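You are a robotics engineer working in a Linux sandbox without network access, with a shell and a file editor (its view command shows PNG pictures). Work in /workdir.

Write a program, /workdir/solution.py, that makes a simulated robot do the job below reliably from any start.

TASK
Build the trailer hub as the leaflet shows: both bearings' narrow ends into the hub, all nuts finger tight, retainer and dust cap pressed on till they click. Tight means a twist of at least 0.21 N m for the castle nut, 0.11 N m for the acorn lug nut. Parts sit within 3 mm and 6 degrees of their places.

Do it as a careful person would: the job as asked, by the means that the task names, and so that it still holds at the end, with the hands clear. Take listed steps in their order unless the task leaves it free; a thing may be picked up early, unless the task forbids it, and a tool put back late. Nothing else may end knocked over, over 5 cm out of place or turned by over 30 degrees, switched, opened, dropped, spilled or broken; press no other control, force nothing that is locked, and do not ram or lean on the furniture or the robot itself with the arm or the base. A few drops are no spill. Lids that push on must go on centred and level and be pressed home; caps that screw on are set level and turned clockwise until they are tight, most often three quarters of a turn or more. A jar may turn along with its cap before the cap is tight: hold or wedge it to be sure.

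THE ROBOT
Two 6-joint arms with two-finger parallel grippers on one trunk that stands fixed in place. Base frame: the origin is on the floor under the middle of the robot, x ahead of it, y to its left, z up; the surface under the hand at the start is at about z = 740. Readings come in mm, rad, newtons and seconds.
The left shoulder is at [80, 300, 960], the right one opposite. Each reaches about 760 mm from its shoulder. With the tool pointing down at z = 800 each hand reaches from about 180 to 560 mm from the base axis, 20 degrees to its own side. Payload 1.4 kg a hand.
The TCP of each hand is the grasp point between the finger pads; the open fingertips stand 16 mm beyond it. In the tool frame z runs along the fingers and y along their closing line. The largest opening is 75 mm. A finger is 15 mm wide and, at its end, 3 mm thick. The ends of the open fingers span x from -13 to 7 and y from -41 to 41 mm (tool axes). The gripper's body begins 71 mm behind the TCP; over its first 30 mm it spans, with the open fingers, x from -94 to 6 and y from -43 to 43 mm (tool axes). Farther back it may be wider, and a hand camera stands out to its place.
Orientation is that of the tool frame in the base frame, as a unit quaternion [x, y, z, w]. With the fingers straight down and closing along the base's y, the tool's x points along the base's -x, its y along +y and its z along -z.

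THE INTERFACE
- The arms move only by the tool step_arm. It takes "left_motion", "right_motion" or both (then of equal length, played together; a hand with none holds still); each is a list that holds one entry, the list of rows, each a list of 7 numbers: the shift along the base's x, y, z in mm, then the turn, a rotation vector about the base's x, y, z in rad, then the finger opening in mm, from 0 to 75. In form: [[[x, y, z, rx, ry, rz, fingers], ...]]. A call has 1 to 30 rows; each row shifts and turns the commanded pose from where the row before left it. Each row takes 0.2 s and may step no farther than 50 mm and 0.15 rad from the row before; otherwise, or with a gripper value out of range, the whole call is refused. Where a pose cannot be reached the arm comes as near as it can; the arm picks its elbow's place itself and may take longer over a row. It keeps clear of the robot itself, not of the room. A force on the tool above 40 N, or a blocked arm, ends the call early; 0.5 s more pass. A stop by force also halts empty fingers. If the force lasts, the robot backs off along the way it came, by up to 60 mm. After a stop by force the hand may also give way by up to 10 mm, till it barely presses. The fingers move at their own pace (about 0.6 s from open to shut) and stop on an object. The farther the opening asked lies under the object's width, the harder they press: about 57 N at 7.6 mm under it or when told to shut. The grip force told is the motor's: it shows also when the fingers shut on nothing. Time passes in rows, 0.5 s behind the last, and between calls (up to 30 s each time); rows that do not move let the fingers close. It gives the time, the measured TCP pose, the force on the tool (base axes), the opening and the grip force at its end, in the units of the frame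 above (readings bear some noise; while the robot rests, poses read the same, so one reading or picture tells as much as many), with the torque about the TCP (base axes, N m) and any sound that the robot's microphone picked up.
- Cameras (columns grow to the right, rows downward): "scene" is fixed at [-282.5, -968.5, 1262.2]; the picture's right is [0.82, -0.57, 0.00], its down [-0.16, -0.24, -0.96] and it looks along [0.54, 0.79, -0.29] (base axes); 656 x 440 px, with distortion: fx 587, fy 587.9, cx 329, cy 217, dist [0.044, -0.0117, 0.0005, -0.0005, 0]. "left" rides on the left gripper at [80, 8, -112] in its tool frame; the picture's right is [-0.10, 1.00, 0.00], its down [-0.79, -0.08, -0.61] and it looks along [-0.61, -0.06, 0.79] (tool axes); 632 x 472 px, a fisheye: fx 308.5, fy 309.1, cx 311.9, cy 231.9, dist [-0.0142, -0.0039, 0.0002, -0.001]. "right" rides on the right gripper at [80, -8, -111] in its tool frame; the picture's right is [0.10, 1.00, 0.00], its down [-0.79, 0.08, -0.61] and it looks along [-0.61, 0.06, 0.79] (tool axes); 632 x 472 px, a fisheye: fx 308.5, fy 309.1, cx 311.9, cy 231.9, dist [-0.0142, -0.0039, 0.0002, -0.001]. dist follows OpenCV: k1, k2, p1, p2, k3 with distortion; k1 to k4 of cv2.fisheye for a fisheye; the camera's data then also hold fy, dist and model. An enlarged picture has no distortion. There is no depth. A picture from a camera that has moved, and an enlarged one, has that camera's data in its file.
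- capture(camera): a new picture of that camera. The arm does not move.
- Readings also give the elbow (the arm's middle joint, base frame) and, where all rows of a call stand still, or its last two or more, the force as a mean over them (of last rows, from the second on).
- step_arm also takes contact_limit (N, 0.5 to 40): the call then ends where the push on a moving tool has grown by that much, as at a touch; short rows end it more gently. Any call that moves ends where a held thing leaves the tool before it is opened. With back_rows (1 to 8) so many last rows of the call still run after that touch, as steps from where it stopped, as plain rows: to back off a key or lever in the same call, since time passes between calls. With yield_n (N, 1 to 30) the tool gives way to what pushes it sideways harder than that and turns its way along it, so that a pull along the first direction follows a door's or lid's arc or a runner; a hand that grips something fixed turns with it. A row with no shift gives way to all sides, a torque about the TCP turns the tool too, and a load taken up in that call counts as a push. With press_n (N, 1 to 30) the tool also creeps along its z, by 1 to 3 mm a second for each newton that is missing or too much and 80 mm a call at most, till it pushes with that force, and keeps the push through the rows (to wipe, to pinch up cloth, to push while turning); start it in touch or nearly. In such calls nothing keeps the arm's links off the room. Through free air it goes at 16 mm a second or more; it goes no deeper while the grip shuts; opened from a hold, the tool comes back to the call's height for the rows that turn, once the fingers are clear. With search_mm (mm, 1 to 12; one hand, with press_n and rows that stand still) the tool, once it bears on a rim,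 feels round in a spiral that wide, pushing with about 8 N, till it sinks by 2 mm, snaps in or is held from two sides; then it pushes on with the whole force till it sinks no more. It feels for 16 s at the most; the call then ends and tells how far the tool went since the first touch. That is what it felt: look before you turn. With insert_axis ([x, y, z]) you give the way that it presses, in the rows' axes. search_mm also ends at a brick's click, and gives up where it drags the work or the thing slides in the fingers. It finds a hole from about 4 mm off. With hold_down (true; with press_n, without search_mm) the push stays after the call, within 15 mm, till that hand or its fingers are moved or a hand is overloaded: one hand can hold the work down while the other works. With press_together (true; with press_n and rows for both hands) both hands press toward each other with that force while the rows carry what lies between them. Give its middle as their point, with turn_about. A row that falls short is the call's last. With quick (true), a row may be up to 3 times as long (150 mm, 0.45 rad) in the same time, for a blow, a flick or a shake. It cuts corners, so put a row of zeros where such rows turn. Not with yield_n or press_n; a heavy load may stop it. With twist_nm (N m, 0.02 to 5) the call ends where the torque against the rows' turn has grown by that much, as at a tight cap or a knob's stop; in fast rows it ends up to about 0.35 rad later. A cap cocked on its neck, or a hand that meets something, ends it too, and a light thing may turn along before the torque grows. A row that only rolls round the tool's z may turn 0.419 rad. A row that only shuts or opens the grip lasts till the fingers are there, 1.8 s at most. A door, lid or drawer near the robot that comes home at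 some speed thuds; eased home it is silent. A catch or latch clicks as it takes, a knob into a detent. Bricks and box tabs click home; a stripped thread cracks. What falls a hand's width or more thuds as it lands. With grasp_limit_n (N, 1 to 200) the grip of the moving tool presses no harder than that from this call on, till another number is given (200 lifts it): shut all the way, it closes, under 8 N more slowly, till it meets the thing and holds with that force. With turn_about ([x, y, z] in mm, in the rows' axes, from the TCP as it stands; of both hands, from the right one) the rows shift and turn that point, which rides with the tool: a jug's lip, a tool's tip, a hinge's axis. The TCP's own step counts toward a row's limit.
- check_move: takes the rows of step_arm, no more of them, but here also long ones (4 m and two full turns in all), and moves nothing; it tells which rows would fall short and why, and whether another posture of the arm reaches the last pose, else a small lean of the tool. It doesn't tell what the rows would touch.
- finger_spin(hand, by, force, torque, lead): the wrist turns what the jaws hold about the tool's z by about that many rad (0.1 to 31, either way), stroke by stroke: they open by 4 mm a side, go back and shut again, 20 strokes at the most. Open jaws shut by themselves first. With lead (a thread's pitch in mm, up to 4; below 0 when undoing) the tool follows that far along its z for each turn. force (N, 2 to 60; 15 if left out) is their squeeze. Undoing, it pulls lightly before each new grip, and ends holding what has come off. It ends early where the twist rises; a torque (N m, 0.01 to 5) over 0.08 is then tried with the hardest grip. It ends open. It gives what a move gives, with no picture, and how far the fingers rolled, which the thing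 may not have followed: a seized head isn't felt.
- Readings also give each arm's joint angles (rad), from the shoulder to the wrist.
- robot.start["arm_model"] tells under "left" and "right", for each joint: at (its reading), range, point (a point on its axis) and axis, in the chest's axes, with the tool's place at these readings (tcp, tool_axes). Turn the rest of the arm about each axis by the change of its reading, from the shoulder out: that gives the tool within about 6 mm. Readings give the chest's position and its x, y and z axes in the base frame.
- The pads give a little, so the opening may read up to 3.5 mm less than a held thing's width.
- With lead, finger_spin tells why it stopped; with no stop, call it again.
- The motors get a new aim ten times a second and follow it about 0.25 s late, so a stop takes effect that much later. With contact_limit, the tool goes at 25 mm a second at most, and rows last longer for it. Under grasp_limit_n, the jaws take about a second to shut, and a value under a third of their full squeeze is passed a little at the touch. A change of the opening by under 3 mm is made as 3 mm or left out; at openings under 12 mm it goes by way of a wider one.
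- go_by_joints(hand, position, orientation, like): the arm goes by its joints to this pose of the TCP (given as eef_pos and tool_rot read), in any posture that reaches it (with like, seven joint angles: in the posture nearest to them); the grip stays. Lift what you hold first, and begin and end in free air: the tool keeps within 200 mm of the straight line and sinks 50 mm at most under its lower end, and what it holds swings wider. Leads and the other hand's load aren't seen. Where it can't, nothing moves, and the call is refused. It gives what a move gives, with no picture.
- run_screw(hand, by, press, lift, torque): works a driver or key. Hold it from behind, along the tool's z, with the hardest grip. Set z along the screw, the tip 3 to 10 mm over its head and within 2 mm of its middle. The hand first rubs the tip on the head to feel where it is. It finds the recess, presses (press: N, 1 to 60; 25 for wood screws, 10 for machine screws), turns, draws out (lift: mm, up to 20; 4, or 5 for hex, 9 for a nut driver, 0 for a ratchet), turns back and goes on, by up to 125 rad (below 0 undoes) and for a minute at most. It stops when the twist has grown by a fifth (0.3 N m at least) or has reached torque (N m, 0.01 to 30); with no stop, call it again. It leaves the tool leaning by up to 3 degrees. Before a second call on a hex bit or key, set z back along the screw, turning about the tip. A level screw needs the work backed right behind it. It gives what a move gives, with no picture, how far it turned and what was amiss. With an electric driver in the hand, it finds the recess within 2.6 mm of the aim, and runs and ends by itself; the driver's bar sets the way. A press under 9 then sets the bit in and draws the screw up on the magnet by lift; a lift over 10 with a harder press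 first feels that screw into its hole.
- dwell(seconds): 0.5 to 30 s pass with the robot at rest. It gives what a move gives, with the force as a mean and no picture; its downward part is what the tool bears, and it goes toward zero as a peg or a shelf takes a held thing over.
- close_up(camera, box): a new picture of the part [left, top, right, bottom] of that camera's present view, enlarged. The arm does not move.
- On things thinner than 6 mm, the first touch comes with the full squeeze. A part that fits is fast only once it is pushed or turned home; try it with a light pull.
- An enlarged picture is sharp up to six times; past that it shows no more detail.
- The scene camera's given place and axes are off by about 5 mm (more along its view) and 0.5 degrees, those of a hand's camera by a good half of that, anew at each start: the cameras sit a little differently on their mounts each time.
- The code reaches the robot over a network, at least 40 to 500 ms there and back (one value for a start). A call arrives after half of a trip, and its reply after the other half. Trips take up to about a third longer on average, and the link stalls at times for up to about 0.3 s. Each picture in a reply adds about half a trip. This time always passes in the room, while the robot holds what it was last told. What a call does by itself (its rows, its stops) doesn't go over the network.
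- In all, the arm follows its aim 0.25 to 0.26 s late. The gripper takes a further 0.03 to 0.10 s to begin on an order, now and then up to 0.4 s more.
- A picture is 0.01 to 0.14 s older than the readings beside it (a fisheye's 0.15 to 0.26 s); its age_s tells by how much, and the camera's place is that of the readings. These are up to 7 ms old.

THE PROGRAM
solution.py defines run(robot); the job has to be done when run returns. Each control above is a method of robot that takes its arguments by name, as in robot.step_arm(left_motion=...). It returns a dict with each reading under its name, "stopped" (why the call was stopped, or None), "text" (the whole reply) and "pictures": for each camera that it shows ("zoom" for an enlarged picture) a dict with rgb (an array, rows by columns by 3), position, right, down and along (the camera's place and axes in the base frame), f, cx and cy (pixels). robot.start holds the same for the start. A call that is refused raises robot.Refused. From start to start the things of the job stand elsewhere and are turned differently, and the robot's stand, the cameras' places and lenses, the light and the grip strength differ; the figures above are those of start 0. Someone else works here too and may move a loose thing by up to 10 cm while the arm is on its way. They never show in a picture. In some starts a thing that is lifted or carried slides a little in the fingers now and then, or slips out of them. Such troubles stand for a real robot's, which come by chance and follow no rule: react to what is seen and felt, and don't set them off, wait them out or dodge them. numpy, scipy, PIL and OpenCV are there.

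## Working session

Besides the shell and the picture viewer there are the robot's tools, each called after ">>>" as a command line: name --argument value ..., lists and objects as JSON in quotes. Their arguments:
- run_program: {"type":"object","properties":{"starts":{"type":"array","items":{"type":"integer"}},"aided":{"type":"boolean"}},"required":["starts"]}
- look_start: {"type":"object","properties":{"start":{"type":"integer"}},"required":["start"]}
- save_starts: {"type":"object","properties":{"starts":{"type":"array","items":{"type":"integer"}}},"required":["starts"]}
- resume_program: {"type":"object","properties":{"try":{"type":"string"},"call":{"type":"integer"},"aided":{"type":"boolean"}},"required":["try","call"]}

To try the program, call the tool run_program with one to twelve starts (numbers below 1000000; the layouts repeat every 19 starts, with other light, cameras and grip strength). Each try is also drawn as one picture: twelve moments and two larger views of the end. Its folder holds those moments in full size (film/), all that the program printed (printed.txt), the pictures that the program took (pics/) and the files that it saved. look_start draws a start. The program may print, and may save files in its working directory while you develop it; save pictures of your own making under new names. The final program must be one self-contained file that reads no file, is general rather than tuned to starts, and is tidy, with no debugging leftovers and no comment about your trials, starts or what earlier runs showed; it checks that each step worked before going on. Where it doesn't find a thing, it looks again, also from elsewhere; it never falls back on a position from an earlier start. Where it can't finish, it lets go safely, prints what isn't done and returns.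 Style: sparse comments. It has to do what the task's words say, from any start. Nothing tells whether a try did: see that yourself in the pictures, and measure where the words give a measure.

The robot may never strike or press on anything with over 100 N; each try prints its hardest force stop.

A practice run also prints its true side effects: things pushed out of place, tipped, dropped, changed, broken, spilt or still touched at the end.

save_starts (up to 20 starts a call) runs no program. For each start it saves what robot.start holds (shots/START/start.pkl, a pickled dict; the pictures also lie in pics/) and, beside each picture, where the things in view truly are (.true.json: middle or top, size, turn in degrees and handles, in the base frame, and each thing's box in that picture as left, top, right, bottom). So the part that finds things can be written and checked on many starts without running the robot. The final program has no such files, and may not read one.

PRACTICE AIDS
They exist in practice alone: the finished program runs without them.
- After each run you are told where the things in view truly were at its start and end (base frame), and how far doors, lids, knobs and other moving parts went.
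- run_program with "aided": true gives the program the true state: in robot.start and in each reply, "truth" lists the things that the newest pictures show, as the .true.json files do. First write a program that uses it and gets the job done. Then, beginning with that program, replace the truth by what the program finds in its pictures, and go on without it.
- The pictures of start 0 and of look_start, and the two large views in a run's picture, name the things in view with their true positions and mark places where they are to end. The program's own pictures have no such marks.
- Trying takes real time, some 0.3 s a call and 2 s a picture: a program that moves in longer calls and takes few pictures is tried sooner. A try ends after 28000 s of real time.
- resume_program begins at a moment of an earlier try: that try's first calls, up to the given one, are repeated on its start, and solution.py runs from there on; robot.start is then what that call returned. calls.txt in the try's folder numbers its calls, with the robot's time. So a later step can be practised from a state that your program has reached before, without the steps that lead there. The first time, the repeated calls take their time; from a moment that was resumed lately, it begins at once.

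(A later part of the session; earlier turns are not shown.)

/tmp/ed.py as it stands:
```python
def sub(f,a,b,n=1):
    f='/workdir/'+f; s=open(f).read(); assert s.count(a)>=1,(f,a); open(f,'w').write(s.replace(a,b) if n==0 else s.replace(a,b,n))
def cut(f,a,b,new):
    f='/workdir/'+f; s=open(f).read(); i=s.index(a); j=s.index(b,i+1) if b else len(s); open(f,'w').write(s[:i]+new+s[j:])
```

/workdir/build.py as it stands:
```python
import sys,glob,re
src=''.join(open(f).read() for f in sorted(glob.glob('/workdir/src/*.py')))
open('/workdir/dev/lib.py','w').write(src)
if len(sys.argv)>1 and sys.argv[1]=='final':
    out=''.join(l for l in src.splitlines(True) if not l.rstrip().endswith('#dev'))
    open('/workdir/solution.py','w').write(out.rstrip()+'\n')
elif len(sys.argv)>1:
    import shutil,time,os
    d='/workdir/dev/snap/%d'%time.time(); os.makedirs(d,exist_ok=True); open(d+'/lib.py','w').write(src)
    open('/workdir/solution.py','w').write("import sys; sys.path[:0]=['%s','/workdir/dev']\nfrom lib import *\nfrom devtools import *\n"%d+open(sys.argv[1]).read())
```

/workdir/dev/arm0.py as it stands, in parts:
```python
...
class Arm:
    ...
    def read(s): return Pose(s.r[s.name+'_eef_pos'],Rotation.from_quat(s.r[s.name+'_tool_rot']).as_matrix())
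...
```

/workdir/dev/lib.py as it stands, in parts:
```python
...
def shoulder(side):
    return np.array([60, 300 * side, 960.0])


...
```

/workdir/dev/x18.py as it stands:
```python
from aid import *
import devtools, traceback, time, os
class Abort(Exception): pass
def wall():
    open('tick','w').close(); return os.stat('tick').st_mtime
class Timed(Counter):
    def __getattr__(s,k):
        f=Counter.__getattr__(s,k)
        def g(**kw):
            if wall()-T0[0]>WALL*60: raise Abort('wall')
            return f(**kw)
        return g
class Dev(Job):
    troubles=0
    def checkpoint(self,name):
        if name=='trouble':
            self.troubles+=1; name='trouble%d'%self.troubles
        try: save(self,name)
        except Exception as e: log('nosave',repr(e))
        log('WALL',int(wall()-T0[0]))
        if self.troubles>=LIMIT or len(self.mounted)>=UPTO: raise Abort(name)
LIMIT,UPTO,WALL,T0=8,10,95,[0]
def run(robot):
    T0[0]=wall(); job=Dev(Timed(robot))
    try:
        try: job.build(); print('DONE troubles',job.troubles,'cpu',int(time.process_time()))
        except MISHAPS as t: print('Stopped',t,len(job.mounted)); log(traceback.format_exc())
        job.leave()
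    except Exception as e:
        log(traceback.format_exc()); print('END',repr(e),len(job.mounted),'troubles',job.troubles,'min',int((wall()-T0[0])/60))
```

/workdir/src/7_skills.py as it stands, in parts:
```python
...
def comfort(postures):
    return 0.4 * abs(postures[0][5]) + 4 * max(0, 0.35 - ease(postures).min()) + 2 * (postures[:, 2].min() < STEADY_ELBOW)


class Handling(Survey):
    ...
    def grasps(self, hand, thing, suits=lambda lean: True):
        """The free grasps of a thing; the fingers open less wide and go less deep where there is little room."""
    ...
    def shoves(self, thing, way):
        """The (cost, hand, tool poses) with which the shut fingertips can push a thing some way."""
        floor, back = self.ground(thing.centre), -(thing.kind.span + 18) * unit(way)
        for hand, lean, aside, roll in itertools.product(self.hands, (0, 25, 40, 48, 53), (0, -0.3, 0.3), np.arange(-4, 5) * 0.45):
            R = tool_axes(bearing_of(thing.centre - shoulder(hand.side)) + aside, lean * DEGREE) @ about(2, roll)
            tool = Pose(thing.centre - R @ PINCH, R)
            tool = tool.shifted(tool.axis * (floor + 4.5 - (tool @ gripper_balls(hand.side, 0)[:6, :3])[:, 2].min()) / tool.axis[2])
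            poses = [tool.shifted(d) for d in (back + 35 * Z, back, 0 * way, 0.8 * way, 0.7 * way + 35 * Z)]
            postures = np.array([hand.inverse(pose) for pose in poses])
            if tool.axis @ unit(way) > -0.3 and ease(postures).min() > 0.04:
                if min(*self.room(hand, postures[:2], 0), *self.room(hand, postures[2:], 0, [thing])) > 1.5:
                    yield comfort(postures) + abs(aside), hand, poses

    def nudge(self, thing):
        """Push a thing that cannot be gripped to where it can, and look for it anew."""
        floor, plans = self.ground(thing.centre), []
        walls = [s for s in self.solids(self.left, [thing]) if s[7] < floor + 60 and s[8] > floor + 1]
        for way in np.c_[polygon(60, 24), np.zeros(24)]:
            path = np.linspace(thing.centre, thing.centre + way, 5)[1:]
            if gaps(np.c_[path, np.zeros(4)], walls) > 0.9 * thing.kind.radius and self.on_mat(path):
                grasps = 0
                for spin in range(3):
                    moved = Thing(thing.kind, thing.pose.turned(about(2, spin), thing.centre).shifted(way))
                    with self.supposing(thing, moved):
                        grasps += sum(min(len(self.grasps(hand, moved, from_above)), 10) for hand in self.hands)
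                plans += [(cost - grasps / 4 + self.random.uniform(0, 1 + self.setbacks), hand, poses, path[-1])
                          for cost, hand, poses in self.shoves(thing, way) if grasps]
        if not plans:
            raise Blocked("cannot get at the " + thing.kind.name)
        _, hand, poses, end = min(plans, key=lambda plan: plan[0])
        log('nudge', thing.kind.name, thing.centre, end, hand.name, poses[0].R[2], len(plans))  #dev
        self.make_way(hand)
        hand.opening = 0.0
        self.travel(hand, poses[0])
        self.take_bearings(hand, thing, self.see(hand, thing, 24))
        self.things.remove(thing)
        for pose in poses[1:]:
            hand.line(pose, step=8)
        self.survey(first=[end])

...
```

```bash
cd /workdir; cat > /tmp/e6.py <<'E'
import sys; sys.path.insert(0,'/tmp')
from ed import *
sub('src/7_skills.py','len(self.grasps(hand, moved, from_above)), 10)','len(self.grasps(hand, moved)), 10)')
sub('src/7_skills.py','''                    yield comfort(postures) + abs(aside), hand, poses''','''                    yield comfort(postures) + max(0, np.linalg.norm(thing.centre + way - shoulder(hand.side)) - 630) / 10, hand, poses''')
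E
python3 /tmp/e6.py; python3 build.py; cd dev; (python3 dry.py 0 9; grep -h nudge /tmp/dry/9/log.txt;python3 dry.py 1 9; grep -h nudge /tmp/dry/9/log.txt; python3 dry.py 0 0 1 2 3 4 5 7 ) > /tmp/a.txt & (cd /workdir/dev; python3 dry.py 0 8 10 11 12 13 14 15 16 17 18) > /tmp/b.txt; wait; cat /tmp/a.txt /tmp/b.txt | cut -c1-330
```

```text
9 13 OK t923 p127 cpu32 GRE-35 INN+25 NUDGE HUB+25 OUT+35 re:was WAS+25 re:cas CAS+25 w15/130 re:ret RET+25 DUS+25 LUG-45 w10/100 LUG-45 w10/180 re:lug LUG+35 w15/40 re:lug LUG+15 w15/170 re:lug LUG-45 w10/70 BUMPS [(-10, 'castle nut', ['fit', 'screw', 'screw'])]
  84.0 nudge lug nut [675.  19. 750.] [690.53 -38.96 750.  ] right [-0.5   0.63 -0.6 ] 16
9 13 OK t1012 p136 cpu44 GRE-35 INN+25 NUDGE HUB+25 OUT+35 re:was WAS+25 re:cas CAS+25 w15/130 re:ret RET+25 DUS+25 LUG-45 w10/160 re:lug LUG+25 w10/130 re:lug LUG+35 w10/40 re:lug LUG+15 w15/190 NUDGE re:lug re:lug LUG+35 w15/40 BUMPS [(-10, 'castle nut', ['fit', 'screw', 'screw'])]
  82.7 nudge lug nut [675.  19. 750.] [690.53 -38.96 750.  ] right [-0.5   0.63 -0.6 ] 11
 856.1 nudge lug nut [690.53 -38.96 750.  ] [690.53 -98.96 750.  ] right [-0.5   0.63 -0.6 ] 29
0 13 OK t882 p128 cpu32 GRE-15 INN+35 re:cas re:ret HUB+25 OUT+35 re:was WAS+15 CAS+15 w15/190 RET+15 DUS+15 LUG-45 w15/180 re:lug LUG+15 w15/190 re:lug LUG+15 w15/180 re:lug LUG-35 w10/190 re:lug LUG+15 w10/190 BUMPS [(-5, 'lug nut', ['restage', 'put', 'let_go'])]
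1 13 OK t908 p130 cpu32 re:gre GRE-15 INN+25 re:lug HUB+25 re:out OUT+15 re:was WAS+15 CAS+15 w15/190 RET+15 DUS+15 LUG+25 w15/90 LUG-45 w15/190 re:lug LUG+25 w15/90 re:lug LUG-45 w10/190 re:lug LUG+15 w10/190 BUMPS [(-4, 'grease seal', ['bring_on', 'bring_on', 'sink'])]
2 13 OK t817 p120 cpu30 GRE-15 INN+15 re:lug HUB+15 OUT+15 WAS+15 CAS+5 w15/190 re:ret RET+15 DUS+15 LUG+15 w15/190 LUG-45 w15/190 re:lug LUG-35 w15/190 re:lug LUG+15 w10/190 re:lug LUG-35 w10/190 
3 13 OK t727 p112 cpu23 GRE-15 INN+15 HUB+15 OUT+25 WAS+35 CAS+15 w15/190 RET+15 DUS+15 LUG-45 w10/190 LUG-45 w10/190 re:lug LUG+15 w15/190 re:lug LUG-45 w15/190 re:lug LUG+15 w15/190 
4 13 OK t815 p124 cpu30 GRE-15 re:inn INN+15 re:cas re:lug HUB+25 OUT+15 WAS+25 CAS+15 w15/190 RET+25 DUS+15 LUG-45 w10/190 LUG-45 w10/190 re:lug LUG-35 w15/170 re:lug LUG-45 w15/190 re:lug LUG-45 w15/170 
5 13 OK t699 p112 cpu26 GRE-15 INN+15 re:lug HUB+15 OUT+15 WAS+25 CAS+15 w15/190 RET+25 DUS+15 LUG-35 w15/190 LUG-45 w15/190 LUG-45 w15/190 re:lug LUG-35 w10/190 re:lug LUG-45 w10/190 BUMPS [(-4, 'grease seal', ['bring_on', 'bring_on', 'sink'])]
7 13 OK t820 p124 cpu39 GRE-15 INN+15 re:ret re:lug re:lug HUB+25 OUT+25 WAS+35 CAS+15 w15/190 RET+15 DUS+15 LUG+25 w15/120 LUG-45 w15/190 re:lug LUG+25 w15/120 re:lug LUG+15 w10/190 re:lug LUG+15 w10/190 BUMPS [(-5, 'lug nut', ['restage', 'put', 'let_go'])]
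8 13 OK t667 p104 cpu13 GRE-15 INN+15 HUB+15 OUT+15 WAS+15 CAS+25 w15/190 RET+15 DUS+15 LUG-45 w15/190 LUG-45 w15/190 LUG-45 w15/190 LUG-45 w10/190 re:lug LUG+45 w10/190 BUMPS [(-4, 'lug nut', ['let_go', 'withdraw', 'line'])]
10 13 OK t768 p116 cpu26 GRE-15 INN+25 HUB+15 OUT+15 WAS+25 CAS+15 w15/190 RET+15 DUS+15 LUG-45 w15/190 re:lug LUG-35 w15/190 re:lug LUG+15 w15/190 re:lug LUG-35 w10/190 re:lug LUG-35 w10/190 
11 13 OK t820 p120 cpu30 re:gre GRE-15 re:inn INN+15 HUB+15 OUT+25 re:was WAS+15 CAS+35 w15/190 RET+25 DUS+15 LUG-45 w10/190 LUG-45 w10/190 LUG-45 w15/190 re:lug LUG-35 w15/190 re:lug LUG-35 w15/190 
12 13 OK t818 p125 cpu34 GRE-15 INN+15 re:lug re:lug HUB+25 OUT+35 re:was WAS+15 CAS+15 w15/190 RET+15 DUS+15 LUG-45 w15/150 LUG-45 w15/190 re:lug LUG+45 w15/150 re:lug LUG+15 w10/190 re:lug LUG+45 w10/190 BUMPS [(-4, 'lug nut', ['fit', 'screw', 'screw'])]
13 13 OK t812 p120 cpu28 GRE-15 INN+15 re:lug HUB+15 OUT+35 re:was WAS+15 CAS+15 w15/190 re:ret RET+15 DUS+15 LUG-45 w15/190 LUG-45 w15/190 LUG-45 w15/190 re:lug LUG-35 w10/190 re:lug LUG+15 w10/190 BUMPS [(-5, 'lug nut', ['restage', 'put', 'let_go'])]
14 13 OK t838 p124 cpu30 re:gre GRE-15 INN+15 re:lug re:lug HUB+15 OUT+25 WAS+35 re:cas CAS+15 w15/190 RET+15 DUS+15 LUG+15 w15/190 LUG-45 w15/190 LUG-45 w15/190 re:lug LUG+15 w10/190 re:lug LUG-35 w10/190 
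15 13 OK t844 p124 cpu33 GRE-15 INN+15 re:cas HUB+25 OUT+35 re:was WAS+15 CAS+15 w15/190 RET+25 DUS+15 LUG-45 w10/190 re:lug LUG-45 w10/190 re:lug LUG-35 w15/150 re:lug LUG+15 w15/190 re:lug LUG-35 w15/170 
16 13 OK t917 p134 cpu36 GRE-15 INN+15 re:lug HUB+25 OUT+35 re:was WAS+15 re:cas CAS+15 w15/190 re:ret RET+15 DUS+15 LUG+15 w10/190 re:lug LUG-35 w10/190 re:lug LUG-45 w10/130 re:lug LUG-35 w15/190 re:lug LUG+25 w15/110 
17 13 OK t810 p124 cpu32 GRE-15 INN+15 re:cas re:lug re:lug HUB+25 OUT+35 re:was WAS+15 CAS+15 w15/190 RET+15 DUS+25 LUG-45 w15/180 LUG-45 w15/190 LUG-45 w15/180 re:lug LUG-45 w10/190 re:lug LUG+15 w10/190 BUMPS [(-4, 'grease seal', ['bring_on', 'bring_on', 'sink'])]
18 13 OK t741 p112 cpu19 GRE-15 INN+15 re:cas HUB+15 OUT+15 WAS+15 CAS+15 w15/190 RET+15 DUS+15 LUG-45 w15/190 LUG-45 w15/190 LUG-45 w15/190 re:lug LUG+15 w10/190 re:lug LUG-35 w10/190 
```

```bash
cd /workdir; sed -i 's/^LIMIT,UPTO,WALL,T0=.*/LIMIT,UPTO,WALL,T0=9,99,150,[0]/' dev/x18.py; python3 build.py dev/x18.py; python3 -c "import ast;ast.parse(open('solution.py').read())"; python3 -m pyflakes solution.py 2>/dev/null | head; rm -rf /tmp/src_051; cp -r src /tmp/src_051
```

```text
(no output)
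```

>>> run_program --starts '[76,77,80,82,83,85,87,88,89,90,92,93]' --aided true

```text
start 76: the program ran to its end; ended at 1824 s after 1030 calls; force stops 0; side effects: wj lug is still touched; picture: runs/051_start76/film.png
truly, at the start (base frame, mm): hub grease seal middle [276.0, -129.0, 745.0], turned -108.0 degrees; tapered hub bearing middle [454.0, -177.0, 757.0], turned -34.0 degrees; alloy wheel hub middle [389.0, 363.0, 777.0], turned 4.0 degrees; tapered hub bearing middle [350.0, -230.0, 757.0], turned -90.0 degrees; spindle washer middle [435.0, -240.0, 759.0], turned -90.0 degrees; castle nut middle [515.0, 171.0, 754.0], turned -21.0 degrees; nut retainer middle [519.0, 88.0, 754.0], turned 88.0 degrees; hub dust cap middle [280.0, 187.0, 758.0], turned -99.0 degrees; acorn lug nut middle [585.0, -192.0, 750.0], turned -145.0 degrees; acorn lug nut middle [582.0, -135.0, 750.0], turned 133.0 degrees; acorn lug nut middle [406.0, -10.0, 752.0], turned 123.0 degrees; acorn lug nut middle [369.0, -117.0, 760.0], turned 5.0 degrees; acorn lug nut middle [488.0, -303.0, 750.0], turned 100.0 degrees; hub parts board middle [425.0, -155.0, 749.0], turned -90.0 degrees; leaflet middle [753.0, 110.0, 873.0], turned -104.0 degrees
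truly, at the end (base frame, mm): alloy wheel hub middle [450.0, 101.0, 834.0], turned -68.0 degrees; hub dust cap middle [450.0, 101.0, 886.0], turned -72.0 degrees; acorn lug nut middle [585.0, -192.0, 750.0], turned -145.0 degrees; acorn lug nut middle [503.0, 123.0, 867.0], turned 166.0 degrees; acorn lug nut middle [420.0, 53.0, 866.0], turned 161.0 degrees; acorn lug nut middle [446.0, 158.0, 866.0], turned 162.0 degrees; leaflet middle [753.0, 110.0, 873.0], turned -104.0 degrees; hub parts board middle [425.0, -155.0, 749.0], turned -90.0 degrees
END Abort('wall') 10 troubles 4 min 150

start 77: the program ran to its end; ended at 1251 s after 801 calls; force stops 0; side effects: none; picture: runs/051_start77/film.png
truly, at the start (base frame, mm): hub grease seal middle [620.0, -264.0, 751.0], turned -6.0 degrees; tapered hub bearing middle [619.0, 162.0, 747.0], turned -76.0 degrees; alloy wheel hub middle [520.0, 395.0, 777.0], turned 10.0 degrees; tapered hub bearing middle [428.0, -222.0, 757.0], turned -80.0 degrees; spindle washer middle [514.0, -218.0, 759.0], turned -80.0 degrees; castle nut middle [396.0, 245.0, 748.0], turned -160.0 degrees; nut retainer middle [336.0, 168.0, 747.0], turned -77.0 degrees; hub dust cap middle [359.0, 431.0, 758.0], turned -142.0 degrees; acorn lug nut middle [609.0, 16.0, 750.0], turned -82.0 degrees; acorn lug nut middle [299.0, -101.0, 750.0], turned -171.0 degrees; acorn lug nut middle [428.0, 178.0, 750.0], turned 2.0 degrees; acorn lug nut middle [335.0, 65.0, 750.0], turned 42.0 degrees; acorn lug nut middle [649.0, -147.0, 750.0], turned 145.0 degrees; hub parts board middle [490.0, -136.0, 749.0], turned -80.0 degrees; leaflet middle [787.0, 252.0, 873.0], turned -89.0 degrees
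truly, at the end (base frame, mm): alloy wheel hub middle [501.0, 150.0, 834.0], turned -4.0 degrees; hub dust cap middle [500.0, 150.0, 885.0], turned 172.0 degrees; acorn lug nut middle [510.0, 318.0, 750.0], turned 151.0 degrees; acorn lug nut middle [378.0, 16.0, 750.0], turned -55.0 degrees; acorn lug nut middle [335.0, 65.0, 750.0], turned 42.0 degrees; acorn lug nut middle [649.0, -147.0, 750.0], turned 145.0 degrees; leaflet middle [787.0, 252.0, 873.0], turned -89.0 degrees; hub parts board middle [490.0, -135.0, 749.0], turned -80.0 degrees
END Abort('trouble9') 8 troubles 9 min 72

start 80: the program ran to its end; ended at 1942 s after 886 calls; force stops 0; side effects: none; picture: runs/051_start80/film.png
truly, at the start (base frame, mm): hub grease seal middle [492.0, 410.0, 745.0], turned -16.0 degrees; tapered hub bearing middle [665.0, 105.0, 747.0], turned -19.0 degrees; alloy wheel hub middle [343.0, 332.0, 777.0], turned 146.0 degrees; tapered hub bearing middle [400.0, -30.0, 757.0], turned -90.0 degrees; spindle washer middle [485.0, -40.0, 759.0], turned -90.0 degrees; castle nut middle [620.0, 225.0, 748.0], turned -116.0 degrees; nut retainer middle [591.0, 394.0, 747.0], turned -9.0 degrees; hub dust cap middle [368.0, 572.0, 758.0], turned -128.0 degrees; acorn lug nut middle [375.0, 193.0, 750.0], turned 120.0 degrees; acorn lug nut middle [332.0, -52.0, 750.0], turned -107.0 degrees; acorn lug nut middle [634.0, 327.0, 750.0], turned -163.0 degrees; acorn lug nut middle [646.0, -22.0, 750.0], turned -101.0 degrees; acorn lug nut middle [506.0, 92.0, 760.0], turned 5.0 degrees; hub parts board middle [475.0, 45.0, 749.0], turned -90.0 degrees; copper head gasket middle [380.0, -695.0, 755.0], turned -90.0 degrees; gasket rest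 middle [380.0, -695.0, 747.0], turned -90.0 degrees
truly, at the end (base frame, mm): alloy wheel hub middle [499.0, 301.0, 834.0], turned 150.0 degrees; hub dust cap middle [499.0, 300.0, 885.0], turned -161.0 degrees; acorn lug nut middle [375.0, 193.0, 750.0], turned 120.0 degrees; acorn lug nut middle [552.0, 324.0, 866.0], turned -53.0 degrees; acorn lug nut middle [493.0, 357.0, 866.0], turned 64.0 degrees; acorn lug nut middle [471.0, 251.0, 866.0], turned 159.0 degrees; acorn lug nut middle [444.0, 312.0, 868.0], turned -29.0 degrees; hub parts board middle [475.0, 45.0, 749.0], turned -90.0 degrees; leaflet middle [801.0, 399.0, 873.0], turned -91.0 degrees
END Abort('wall') 11 troubles 2 min 150

start 82: the program ran to its end; ended at 1952 s after 1129 calls; force stops 0; side effects: wj lug is still touched; picture: runs/051_start82/film.png
truly, at the start (base frame, mm): hub grease seal middle [565.0, -181.0, 750.0], turned -1.0 degrees; tapered hub bearing middle [425.0, -31.0, 757.0], turned 97.0 degrees; alloy wheel hub middle [516.0, 407.0, 777.0], turned -84.0 degrees; tapered hub bearing middle [368.0, -85.0, 757.0], turned -104.0 degrees; spindle washer middle [448.0, -116.0, 759.0], turned -104.0 degrees; castle nut middle [309.0, 294.0, 748.0], turned 5.0 degrees; nut retainer middle [563.0, 272.0, 747.0], turned -95.0 degrees; hub dust cap middle [295.0, 384.0, 758.0], turned -32.0 degrees; acorn lug nut middle [380.0, 323.0, 755.0], turned -99.0 degrees; acorn lug nut middle [276.0, -135.0, 750.0], turned 104.0 degrees; acorn lug nut middle [574.0, -44.0, 759.0], turned -126.0 degrees; acorn lug nut middle [579.0, 209.0, 750.0], turned 30.0 degrees; acorn lug nut middle [572.0, 103.0, 750.0], turned -111.0 degrees; hub parts board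 middle [459.0, -31.0, 749.0], turned -104.0 degrees; leaflet middle [766.0, 227.0, 873.0], turned -95.0 degrees
truly, at the end (base frame, mm): alloy wheel hub middle [449.0, 249.0, 834.0], turned -135.0 degrees; hub dust cap middle [450.0, 250.0, 885.0], turned -93.0 degrees; acorn lug nut middle [393.0, 259.0, 866.0], turned 10.0 degrees; acorn lug nut middle [501.0, 275.0, 866.0], turned 11.0 degrees; acorn lug nut middle [441.0, 306.0, 866.0], turned 9.0 degrees; acorn lug nut middle [423.0, 199.0, 866.0], turned -152.0 degrees; acorn lug nut middle [490.0, 209.0, 866.0], turned 31.0 degrees; leaflet middle [766.0, 227.0, 873.0], turned -95.0 degrees; hub parts board middle [459.0, -31.0, 749.0], turned -104.0 degrees
END Abort('wall') 12 troubles 3 min 150

start 83: the program ran to its end; ended at 413 s after 237 calls; force stops 0; side effects: wj lug is still touched; picture: runs/051_start83/film.png
truly, at the start (base frame, mm): hub grease seal middle [328.0, -123.0, 745.0], turned 7.0 degrees; tapered hub bearing middle [449.0, 101.0, 747.0], turned -31.0 degrees; alloy wheel hub middle [543.0, 440.0, 777.0], turned 35.0 degrees; tapered hub bearing middle [400.0, -130.0, 757.0], turned -90.0 degrees; spindle washer middle [485.0, -140.0, 759.0], turned -90.0 degrees; castle nut middle [317.0, 200.0, 748.0], turned -179.0 degrees; nut retainer middle [427.0, 219.0, 753.0], turned -138.0 degrees; hub dust cap middle [365.0, 492.0, 758.0], turned 164.0 degrees; acorn lug nut middle [601.0, 236.0, 750.0], turned -97.0 degrees; acorn lug nut middle [445.0, -44.0, 760.0], turned 170.0 degrees; acorn lug nut middle [515.0, 86.0, 750.0], turned 90.0 degrees; acorn lug nut middle [388.0, 154.0, 750.0], turned -117.0 degrees; acorn lug nut middle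 [481.0, -246.0, 750.0], turned 158.0 degrees; hub parts board middle [475.0, -55.0, 749.0], turned -90.0 degrees; leaflet middle [791.0, 115.0, 873.0], turned -100.0 degrees
truly, at the end (base frame, mm): hub grease seal middle [500.0, 200.0, 801.0], turned -98.0 degrees; tapered hub bearing middle [500.0, 200.0, 814.0], turned 43.0 degrees; alloy wheel hub middle [543.0, 440.0, 777.0], turned 35.0 degrees; tapered hub bearing middle [400.0, -131.0, 757.0], turned -90.0 degrees; spindle washer middle [485.0, -141.0, 759.0], turned -90.0 degrees; castle nut middle [317.0, 200.0, 748.0], turned -179.0 degrees; nut retainer middle [427.0, 219.0, 753.0], turned -138.0 degrees; hub dust cap middle [365.0, 492.0, 758.0], turned 164.0 degrees; acorn lug nut middle [601.0, 236.0, 750.0], turned -97.0 degrees; acorn lug nut middle [445.0, -45.0, 760.0], turned 169.0 degrees; acorn lug nut middle [516.0, 90.0, 877.0], turned 92.0 degrees; acorn lug nut middle [388.0, 154.0, 750.0], turned -117.0 degrees; acorn lug nut middle [481.0, -246.0, 750.0], turned 158.0 degrees; hub parts board middle [475.0, -56.0, 749.0], turned -90.0 degrees; leaflet middle [791.0, 115.0, 873.0], turned -100.0 degrees
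END Abort('trouble9') 2 troubles 9 min 21

start 85: the program ran to its end; ended at 2132 s after 1183 calls; force stops 0; side effects: wj lug is still touched; picture: runs/051_start85/film.png
truly, at the start (base frame, mm): hub grease seal middle [484.0, -97.0, 755.0], turned 73.0 degrees; tapered hub bearing middle [360.0, 23.0, 747.0], turned 165.0 degrees; alloy wheel hub middle [570.0, 272.0, 777.0], turned -132.0 degrees; tapered hub bearing middle [457.0, -170.0, 757.0], turned -92.0 degrees; spindle washer middle [542.0, -182.0, 759.0], turned -92.0 degrees; castle nut middle [390.0, -290.0, 748.0], turned -36.0 degrees; nut retainer middle [679.0, -275.0, 747.0], turned -16.0 degrees; hub dust cap middle [372.0, 270.0, 758.0], turned -11.0 degrees; acorn lug nut middle [576.0, -55.0, 760.0], turned -17.0 degrees; acorn lug nut middle [675.0, 19.0, 750.0], turned -161.0 degrees; acorn lug nut middle [395.0, -133.0, 750.0], turned -35.0 degrees; acorn lug nut middle [345.0, -89.0, 750.0], turned -159.0 degrees; acorn lug nut middle [390.0, -209.0, 750.0], turned 67.0 degrees; hub parts board middle [534.0, -97.0, 749.0], turned -92.0 degrees
truly, at the end (base frame, mm): alloy wheel hub middle [550.0, 149.0, 834.0], turned -112.0 degrees; hub dust cap middle [550.0, 150.0, 885.0], turned -5.0 degrees; acorn lug nut middle [602.0, -41.0, 760.0], turned -25.0 degrees; acorn lug nut middle [520.0, 198.0, 866.0], turned -68.0 degrees; acorn lug nut middle [395.0, -133.0, 750.0], turned -35.0 degrees; acorn lug nut middle [546.0, 93.0, 867.0], turned -9.0 degrees; acorn lug nut middle [390.0, -209.0, 750.0], turned 67.0 degrees; hub parts board middle [555.0, -77.0, 749.0], turned -99.0 degrees; leaflet middle [843.0, 186.0, 873.0], turned -84.0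 degrees
END Abort('wall') 9 troubles 7 min 150

start 87: the program ran to its end; ended at 1913 s after 1068 calls; force stops 0; side effects: none; picture: runs/051_start87/film.png
truly, at the start (base frame, mm): hub grease seal middle [613.0, -236.0, 745.0], turned 36.0 degrees; tapered hub bearing middle [300.0, -258.0, 752.0], turned -161.0 degrees; alloy wheel hub middle [465.0, 352.0, 777.0], turned 40.0 degrees; tapered hub bearing middle [355.0, -185.0, 757.0], turned -90.0 degrees; spindle washer middle [439.0, -195.0, 759.0], turned -90.0 degrees; castle nut middle [340.0, 193.0, 748.0], turned -133.0 degrees; nut retainer middle [489.0, -54.0, 757.0], turned 0.0 degrees; hub dust cap middle [264.0, 411.0, 758.0], turned 23.0 degrees; acorn lug nut middle [284.0, 92.0, 750.0], turned -112.0 degrees; acorn lug nut middle [359.0, -96.0, 760.0], turned 63.0 degrees; acorn lug nut middle [586.0, 182.0, 750.0], turned -10.0 degrees; acorn lug nut middle [292.0, -5.0, 753.0], turned -124.0 degrees; acorn lug nut middle [376.0, 66.0, 750.0], turned 39.0 degrees; hub parts board middle [430.0, -110.0, 749.0], turned -90.0 degrees; leaflet middle [719.0, 46.0, 873.0], turned -88.0 degrees
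truly, at the end (base frame, mm): alloy wheel hub middle [450.0, 150.0, 834.0], turned -1.0 degrees; hub dust cap middle [449.0, 150.0, 885.0], turned -72.0 degrees; acorn lug nut middle [395.0, 168.0, 866.0], turned 141.0 degrees; acorn lug nut middle [381.0, -94.0, 760.0], turned -165.0 degrees; acorn lug nut middle [450.0, 207.0, 866.0], turned -10.0 degrees; acorn lug nut middle [415.0, 104.0, 866.0], turned 136.0 degrees; hub parts board middle [427.0, -119.0, 749.0], turned -92.0 degrees; leaflet middle [719.0, 46.0, 873.0], turned -88.0 degrees
END Abort('wall') 12 troubles 4 min 150

start 88: the program ran to its end; ended at 1689 s after 950 calls; force stops 0; side effects: none; picture: runs/051_start88/film.png
truly, at the start (base frame, mm): hub grease seal middle [327.0, -33.0, 745.0], turned 176.0 degrees; tapered hub bearing middle [437.0, 161.0, 756.0], turned 7.0 degrees; alloy wheel hub middle [521.0, 452.0, 777.0], turned -180.0 degrees; tapered hub bearing middle [441.0, -176.0, 757.0], turned -82.0 degrees; spindle washer middle [527.0, -175.0, 759.0], turned -82.0 degrees; castle nut middle [510.0, 340.0, 748.0], turned -118.0 degrees; nut retainer middle [345.0, 163.0, 747.0], turned -42.0 degrees; hub dust cap middle [340.0, 251.0, 758.0], turned 121.0 degrees; acorn lug nut middle [595.0, -62.0, 760.0], turned -146.0 degrees; acorn lug nut middle [444.0, -112.0, 760.0], turned 173.0 degrees; acorn lug nut middle [552.0, 56.0, 756.0], turned 8.0 degrees; acorn lug nut middle [503.0, 138.0, 760.0], turned -119.0 degrees; acorn lug nut middle [558.0, 202.0, 759.0], turned -65.0 degrees; hub parts board middle [506.0, -92.0, 749.0], turned -82.0 degrees; leaflet middle [782.0, 93.0, 873.0], turned -96.0 degrees
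truly, at the end (base frame, mm): alloy wheel hub middle [499.0, 201.0, 834.0], turned 151.0 degrees; hub dust cap middle [500.0, 201.0, 885.0], turned 3.0 degrees; acorn lug nut middle [472.0, 151.0, 866.0], turned 140.0 degrees; acorn lug nut middle [552.0, 224.0, 866.0], turned 10.0 degrees; acorn lug nut middle [444.0, 212.0, 866.0], turned -146.0 degrees; acorn lug nut middle [493.0, 257.0, 866.0], turned 9.0 degrees; acorn lug nut middle [558.0, 202.0, 759.0], turned -65.0 degrees; hub parts board middle [505.0, -93.0, 749.0], turned -83.0 degrees; leaflet middle [782.0, 93.0, 873.0], turned -96.0 degrees
END Abort('trouble9') 12 troubles 9 min 141

start 89: the program ran to its end; ended at 2008 s after 1018 calls; force stops 0; side effects: none; picture: runs/051_start89/film.png
truly, at the start (base frame, mm): hub grease seal middle [319.0, -98.0, 755.0], turned 77.0 degrees; tapered hub bearing middle [319.0, 70.0, 747.0], turned 19.0 degrees; alloy wheel hub middle [444.0, 377.0, 777.0], turned -81.0 degrees; tapered hub bearing middle [350.0, -230.0, 757.0], turned -90.0 degrees; spindle washer middle [435.0, -240.0, 759.0], turned -90.0 degrees; castle nut middle [252.0, -121.0, 748.0], turned 132.0 degrees; nut retainer middle [584.0, -333.0, 747.0], turned -139.0 degrees; hub dust cap middle [268.0, 250.0, 758.0], turned -173.0 degrees; acorn lug nut middle [253.0, -204.0, 750.0], turned -37.0 degrees; acorn lug nut middle [478.0, 156.0, 760.0], turned -151.0 degrees; acorn lug nut middle [284.0, -8.0, 750.0], turned 124.0 degrees; acorn lug nut middle [567.0, -44.0, 750.0], turned 93.0 degrees; acorn lug nut middle [575.0, -109.0, 750.0], turned -152.0 degrees; hub parts board middle [425.0, -155.0, 749.0], turned -90.0 degrees; leaflet middle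 [756.0, 85.0, 873.0], turned -79.0 degrees
truly, at the end (base frame, mm): alloy wheel hub middle [450.0, 100.0, 834.0], turned -153.0 degrees; hub dust cap middle [450.0, 100.0, 885.0], turned -139.0 degrees; acorn lug nut middle [410.0, 60.0, 866.0], turned -115.0 degrees; acorn lug nut middle [459.0, 157.0, 866.0], turned 85.0 degrees; acorn lug nut middle [507.0, 109.0, 866.0], turned -34.0 degrees; acorn lug nut middle [567.0, -44.0, 750.0], turned 93.0 degrees; acorn lug nut middle [575.0, -109.0, 750.0], turned -152.0 degrees; hub parts board middle [425.0, -155.0, 749.0], turned -90.0 degrees; leaflet middle [756.0, 85.0, 873.0], turned -79.0 degrees
END Abort('trouble9') 11 troubles 9 min 142

start 90: the program ran to its end; ended at 1837 s after 1028 calls; force stops 0; side effects: none; picture: runs/051_start90/film.png
truly, at the start (base frame, mm): hub grease seal middle [584.0, -35.0, 745.0], turned 173.0 degrees; tapered hub bearing middle [304.0, 184.0, 747.0], turned -179.0 degrees; alloy wheel hub middle [506.0, 394.0, 777.0], turned 158.0 degrees; tapered hub bearing middle [350.0, -180.0, 757.0], turned -90.0 degrees; spindle washer middle [435.0, -190.0, 759.0], turned -90.0 degrees; castle nut middle [487.0, -283.0, 748.0], turned 48.0 degrees; nut retainer middle [270.0, 80.0, 747.0], turned -151.0 degrees; hub dust cap middle [326.0, 287.0, 758.0], turned 91.0 degrees; acorn lug nut middle [532.0, 134.0, 750.0], turned 79.0 degrees; acorn lug nut middle [569.0, 138.0, 750.0], turned -11.0 degrees; acorn lug nut middle [452.0, -46.0, 760.0], turned 85.0 degrees; acorn lug nut middle [371.0, 46.0, 750.0], turned -158.0 degrees; acorn lug nut middle [244.0, -203.0, 750.0], turned 114.0 degrees; hub parts board middle [425.0, -105.0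, 749.0], turned -90.0 degrees; leaflet middle [761.0, 214.0, 873.0], turned -90.0 degrees
truly, at the end (base frame, mm): alloy wheel hub middle [449.0, 150.0, 834.0], turned 129.0 degrees; hub dust cap middle [450.0, 150.0, 885.0], turned 66.0 degrees; acorn lug nut middle [406.0, 114.0, 866.0], turned -156.0 degrees; acorn lug nut middle [465.0, 205.0, 866.0], turned -7.0 degrees; acorn lug nut middle [470.0, 96.0, 871.0], turned 100.0 degrees; acorn lug nut middle [507.0, 153.0, 866.0], turned 26.0 degrees; acorn lug nut middle [402.0, 181.0, 866.0], turned 27.0 degrees; hub parts board middle [425.0, -105.0, 749.0], turned -90.0 degrees; leaflet middle [761.0, 214.0, 873.0], turned -90.0 degrees
END Abort('wall') 12 troubles 0 min 150

start 92: the program ran to its end; ended at 1898 s after 1028 calls; force stops 0; side effects: none; picture: runs/051_start92/film.png
truly, at the start (base frame, mm): hub grease seal middle [351.0, -28.0, 754.0], turned -163.0 degrees; tapered hub bearing middle [329.0, -135.0, 747.0], turned 85.0 degrees; alloy wheel hub middle [389.0, 182.0, 777.0], turned -123.0 degrees; tapered hub bearing middle [400.0, -180.0, 757.0], turned -90.0 degrees; spindle washer middle [485.0, -190.0, 759.0], turned -90.0 degrees; castle nut middle [483.0, -272.0, 748.0], turned 169.0 degrees; nut retainer middle [553.0, -214.0, 757.0], turned -93.0 degrees; hub dust cap middle [514.0, 337.0, 758.0], turned 164.0 degrees; acorn lug nut middle [638.0, 32.0, 750.0], turned 22.0 degrees; acorn lug nut middle [621.0, -160.0, 750.0], turned 91.0 degrees; acorn lug nut middle [519.0, -52.0, 760.0], turned -65.0 degrees; acorn lug nut middle [442.0, -100.0, 760.0], turned -54.0 degrees; acorn lug nut middle [408.0, 11.0, 760.0], turned -80.0 degrees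; hub parts board middle [475.0, -105.0, 749.0], turned -90.0 degrees; leaflet middle [781.0, 81.0, 873.0], turned -89.0 degrees
truly, at the end (base frame, mm): alloy wheel hub middle [498.0, 150.0, 834.0], turned -128.0 degrees; hub dust cap middle [499.0, 151.0, 885.0], turned 154.0 degrees; acorn lug nut middle [442.0, 153.0, 870.0], turned -23.0 degrees; acorn lug nut middle [621.0, -160.0, 750.0], turned 91.0 degrees; acorn lug nut middle [479.0, 97.0, 866.0], turned 122.0 degrees; acorn lug nut middle [547.0, 182.0, 866.0], turned -18.0 degrees; acorn lug nut middle [484.0, 206.0, 866.0], turned 14.0 degrees; hub parts board middle [475.0, -105.0, 749.0], turned -90.0 degrees; leaflet middle [781.0, 81.0, 873.0], turned -89.0 degrees
END Abort('wall') 11 troubles 2 min 150

start 93: the program ran to its end; ended at 1840 s after 1090 calls; force stops 0; side effects: none; picture: runs/051_start93/film.png
truly, at the start (base frame, mm): hub grease seal middle [307.0, -19.0, 745.0], turned -37.0 degrees; tapered hub bearing middle [562.0, 115.0, 753.0], turned 150.0 degrees; alloy wheel hub middle [398.0, 406.0, 777.0], turned 104.0 degrees; tapered hub bearing middle [417.0, -163.0, 757.0], turned -91.0 degrees; spindle washer middle [502.0, -175.0, 759.0], turned -91.0 degrees; castle nut middle [585.0, 313.0, 748.0], turned -121.0 degrees; nut retainer middle [344.0, 128.0, 747.0], turned 96.0 degrees; hub dust cap middle [360.0, 237.0, 758.0], turned -31.0 degrees; acorn lug nut middle [555.0, -91.0, 760.0], turned -167.0 degrees; acorn lug nut middle [569.0, 192.0, 755.0], turned 85.0 degrees; acorn lug nut middle [618.0, 239.0, 750.0], turned -24.0 degrees; acorn lug nut middle [348.0, -99.0, 750.0], turned -97.0 degrees; acorn lug nut middle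 [539.0, -23.0, 760.0], turned 76.0 degrees; hub parts board middle [494.0, -90.0, 749.0], turned -91.0 degrees; leaflet middle [818.0, 177.0, 873.0], turned -82.0 degrees
truly, at the end (base frame, mm): alloy wheel hub middle [500.0, 201.0, 834.0], turned 82.0 degrees; hub dust cap middle [500.0, 200.0, 885.0], turned -24.0 degrees; acorn lug nut middle [474.0, 149.0, 866.0], turned 161.0 degrees; acorn lug nut middle [443.0, 209.0, 866.0], turned -29.0 degrees; acorn lug nut middle [490.0, 257.0, 866.0], turned -12.0 degrees; acorn lug nut middle [550.0, 227.0, 866.0], turned 10.0 degrees; acorn lug nut middle [541.0, -24.0, 760.0], turned 75.0 degrees; hub parts board middle [495.0, -91.0, 749.0], turned -92.0 degrees; leaflet middle [818.0, 177.0, 873.0], turned -82.0 degrees
END Abort('wall') 11 troubles 5 min 150
```

```bash
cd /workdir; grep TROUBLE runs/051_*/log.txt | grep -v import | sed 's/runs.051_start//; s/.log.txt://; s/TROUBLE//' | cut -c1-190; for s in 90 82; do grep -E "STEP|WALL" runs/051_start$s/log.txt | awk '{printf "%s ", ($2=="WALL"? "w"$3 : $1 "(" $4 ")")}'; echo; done
```

```text
76 474.3  outer bearing 0 Trouble("something is in the fingers' way") ['fit', 'fetch', 'take', 'close_in']
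76 492.2  outer bearing 1 Trouble('held badly') ['fit', 'bring_on']
76 700.5  washer 0 Trouble('the washer sits askew') ['fit', 'judge']
761331.3  lug nut 0 Trouble("something is in the fingers' way") ['fit', 'fetch', 'shift', 'restage', 'take', 'close_in']
77 341.8  inner bearing 0 Trouble("something is in the fingers' way") ['fit', 'fetch', 'take', 'close_in']
77 363.2  inner bearing 1 Trouble("something is in the fingers' way") ['fit', 'fetch', 'take', 'close_in']
77 381.1  inner bearing 2 Trouble('missed the inner bearing') ['fit', 'fetch', 'take']
77 400.6  inner bearing 3 Trouble("something is in the fingers' way") ['fit', 'fetch', 'take', 'close_in']
77 479.9  hub 0 Trouble("something is in the fingers' way") ['fit', 'clear_round_spindle', 'shift', 'restage', 'take', 'close_in']
77 514.1  hub 1 Trouble("something is in the fingers' way") ['fit', 'clear_round_spindle', 'shift', 'restage', 'take', 'close_in']
77 547.9  hub 2 Trouble("something is in the fingers' way") ['fit', 'clear_round_spindle', 'shift', 'restage', 'take', 'close_in']
77 807.6  washer 0 Trouble('missed the washer') ['fit', 'fetch', 'take']
771250.8  lug nut 0 Missing('cannot find the lug nut') ['fit', 'judge']
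80 770.6  castle nut 0 Trouble('stopped in row 16 (left hand): the held thing left the tool; the commanded pose is now the measured one') ['fit', 'bring_on', 'enter', 'sink', 'wriggle', 'fol
80 983.1  retainer 0 Trouble('the retainer is not home') ['fit']
82 207.4  grease seal 0 Missing('cannot find the grease seal') ['fit', 'fetch', 'shift', 'restage', 'take', 'see']
821020.8  lug nut 0 Trouble('stopped in row 6 (left hand): the held thing left the tool; the commanded pose is now the measured one') ['fit', 'fetch', 'take', 'withdraw', 'line', 'follow', '
821933.6  lug nut 0 Trouble('the lug nut sits askew') ['fit', 'judge']
83 364.8  hub 0 Trouble('nowhere to put the lug nut') ['fit', 'clear_round_spindle', 'shift', 'restage', 'put']
83 368.9  hub 1 Trouble('nowhere to put the lug nut') ['recover', 'set_down', 'put']
83 376.2  hub 2 Trouble('nowhere to put the lug nut') ['recover', 'set_down', 'put']
83 383.6  hub 3 Trouble('nowhere to put the lug nut') ['recover', 'set_down', 'put']
83 390.6  hub 4 Trouble('nowhere to put the lug nut') ['recover', 'set_down', 'put']
83 396.4  hub 5 Trouble('nowhere to put the lug nut') ['recover', 'set_down', 'put']
83 401.9  hub 6 Trouble('nowhere to put the lug nut') ['recover', 'set_down', 'put']
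83 407.4  hub 7 Trouble('nowhere to put the lug nut') ['recover', 'set_down', 'put']
83 412.8  hub 8 Trouble('nowhere to put the lug nut') ['recover', 'set_down', 'put']
85 399.9  hub 0 Trouble("something is in the fingers' way") ['fit', 'clear_round_spindle', 'shift', 'restage', 'take', 'close_in']
85 412.8  hub 1 Missing('cannot find the lug nut') ['fit', 'clear_round_spindle', 'shift', 'restage', 'take', 'see']
85 460.4  hub 2 Trouble('stopped in row 2 (right hand): the arm was blocked (hand on something outside); the commanded pose is now the measured one') ['fit', 'clear_round_spindle', 'shift', 
85 473.0  hub 3 Missing('cannot find the lug nut') ['fit', 'clear_round_spindle', 'shift', 'restage', 'take', 'see']
85 581.4  hub 4 Trouble("something is in the fingers' way") ['fit', 'clear_round_spindle', 'shift', 'restage', 'take', 'close_in']
85 948.7  castle nut 0 Missing('cannot find the castle nut') ['fit', 'fetch', 'shift', 'restage', 'take', 'see']
851492.5  retainer 0 Trouble('the retainer has not clicked') ['fit']
87 213.0  grease seal 0 Missing('cannot find the grease seal') ['fit', 'fetch', 'shift', 'restage', 'take', 'see']
871440.2  lug nut 0 Trouble('the arm fell short') ['fit', 'screw', 'regrip', 'settle', 'send']
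871831.6  lug nut 0 Trouble("something is in the fingers' way") ['fit', 'fetch', 'shift', 'restage', 'take', 'close_in']
871863.6  lug nut 1 Trouble("something is in the fingers' way") ['fit', 'fetch', 'shift', 'restage', 'take', 'close_in']
881676.9  lug nut 0 Blocked('cannot get at the lug nut') ['fit', 'fetch', 'shift']
881688.5  lug nut 1 Blocked('cannot get at the lug nut') ['fit', 'fetch', 'shift']
881688.5  lug nut 2 Blocked('cannot get at the lug nut') ['fit', 'fetch', 'shift']
881688.5  lug nut 3 Blocked('cannot get at the lug nut') ['fit', 'fetch', 'shift']
881688.5  lug nut 4 Blocked('cannot get at the lug nut') ['fit', 'fetch', 'shift']
881688.5  lug nut 5 Blocked('cannot get at the lug nut') ['fit', 'fetch', 'shift']
881688.5  lug nut 6 Blocked('cannot get at the lug nut') ['fit', 'fetch', 'shift']
881688.5  lug nut 7 Blocked('cannot get at the lug nut') ['fit', 'fetch', 'shift']
881688.5  lug nut 8 Blocked('cannot get at the lug nut') ['fit', 'fetch', 'shift']
891405.1  lug nut 0 Missing('cannot find the lug nut') ['fit', 'fetch', 'take', 'see']
891448.8  lug nut 1 Missing('cannot find the lug nut') ['fit', 'fetch', 'take', 'see']
891494.1  lug nut 2 Missing('cannot find the lug nut') ['fit', 'fetch', 'take', 'see']
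891539.9  lug nut 3 Missing('cannot find the lug nut') ['fit', 'fetch', 'take', 'see']
891581.7  lug nut 4 Missing('cannot find the lug nut') ['fit', 'fetch', 'take', 'see']
891622.5  lug nut 5 Missing('cannot find the lug nut') ['fit', 'fetch', 'take', 'see']
891667.2  lug nut 6 Missing('cannot find the lug nut') ['fit', 'fetch', 'take', 'see']
891961.3  lug nut 0 Missing('cannot find the lug nut') ['fit', 'fetch', 'take', 'see']
892007.9  lug nut 1 Missing('cannot find the lug nut') ['fit', 'fetch', 'take', 'see']
921607.2  lug nut 0 Missing('cannot find the lug nut') ['fit', 'screw', 'regrip', 'see']
921701.8  lug nut 0 Missing('cannot find the lug nut') ['fit', 'fetch', 'shift', 'restage', 'put', 'see']
93 376.0  hub 0 Trouble("something is in the fingers' way") ['fit', 'clear_round_spindle', 'shift', 'restage', 'take', 'close_in']
93 406.3  hub 1 Trouble("something is in the fingers' way") ['fit', 'clear_round_spindle', 'shift', 'restage', 'take', 'close_in']
93 435.6  hub 2 Trouble('cannot make out the lug nut') ['fit', 'clear_round_spindle', 'shift', 'restage', 'take', 'feel']
93 616.1  washer 0 Missing('cannot find the washer') ['fit', 'fetch', 'take', 'see']
93 971.2  retainer 0 Trouble('the retainer has not clicked') ['fit']
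w553 208.3(grease) w989 317.3(inner) w1160 365.4(hub) w1684 491.4(outer) w1840 533.5(washer) w2032 573.0(castle) w2701 765.2(retainer) w3067 834.9(dust) w3423 906.6(lug) w4652 1094.7(lug) w5875 1297.1(lug) w6971 1486.6(lug) w8231 1673.0(lug) if(Abort('wall')) 
w481 190.5(grease) w514 w849 307.9(inner) w1015 352.7(hub) w1346 453.4(outer) w1481 493.5(washer) w1673 531.2(castle) w2166 677.0(retainer) w2377 729.5(dust) w2722 790.1(lug) w3860 1004.0(lug) w3915 w5152 1205.9(lug) w6296 1446.1(lug) w7606 1684.9(lug) w8917 if(Abort('wall')) 
```

```bash
cd /workdir; cat lg.sh; ./lg.sh 051_start77 322 402 'settle|travel' | cut -c1-170
```

```text
#!/bin/bash
# lg.sh run t0 t1 [exclude-regex] : log excerpt
awk -v a=$2 -v b=$3 '$1+0>=a && $1+0<=b' /workdir/runs/$1*/log.txt | grep -v -E "stops so far: [0-9], the hardest at [0-9]* N.\]|settle|SAVED|WALL|travel|${4:-zzzz}" | sed -E 's/array//g; s/ +/ /g; s/\[ /[/g; s/([0-9]\.[0-9])[0-9]/\1/g; s/the commanded pose is now the measured one//; s/toolx.*//' | cut -c1-${W:-150}
 328.0 stand [1.4 1.0 0.9]
 328.0 inspect grease seal height 58.3 seat 57.4 [0.0 0.1 58.2] tilt 0.2 0.8
 328.0 STEP 1 inner bearing
 333.2 see inner bearing (([1.1, 1.4, 1.6]), 0.2) 0.7
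 334.8 see inner bearing (([0.2, -0.3, -0.1]), 0.2) 0.6
 340.9 close in 2.2 [-0.4 -1.0 -0.2]
 341.8 TROUBLE inner bearing 0 Trouble("something is in the fingers' way") ['fit', 'fetch', 'take', 'close_in']
 348.6 see inner bearing (([1.8, -0.5, 3.3]), 0.1) 0.7
 350.5 see inner bearing (([-1.9, 0.9, -2.0]), 0.4) 0.7
 356.6 close in 7.7 [-3.4 -1.0 0.4]
 362.4 close in 1.4 [-2.6 0.5 0.7]
 363.2 TROUBLE inner bearing 1 Trouble("something is in the fingers' way") ['fit', 'fetch', 'take', 'close_in']
 370.0 see inner bearing (([1.3 , -1.9, 3.7]), 0.1) 0.7
 371.8 see inner bearing (([-0.5, 2.9, -1.8]), 0.2) 0.7
 376.7 close in -0.0 [-0.8 0.2 -0.1]
 377.5 gripping, miss [4. -0.5 3.4]
 381.1 lifted inner bearing w 0.0 38.0
 381.1 TROUBLE inner bearing 2 Trouble('missed the inner bearing') ['fit', 'fetch', 'take']
 388.0 fix stand [0.5 -0.7 0.4] 0.6
 388.0 found inner bearing [612.4 171.7 747.3 ] tilt 0.0 145.6
 391.7 see inner bearing (([0.6, 1.9, 1.6]), 0.4) 0.7
 393.3 see inner bearing (([0.0, -0.3, -0.1]), 0.3) 0.7
 399.7 close in 6.3 [-2.2 0.6 0.6]
 400.6 TROUBLE inner bearing 3 Trouble("something is in the fingers' way") ['fit', 'fetch', 'take', 'close_in']
```

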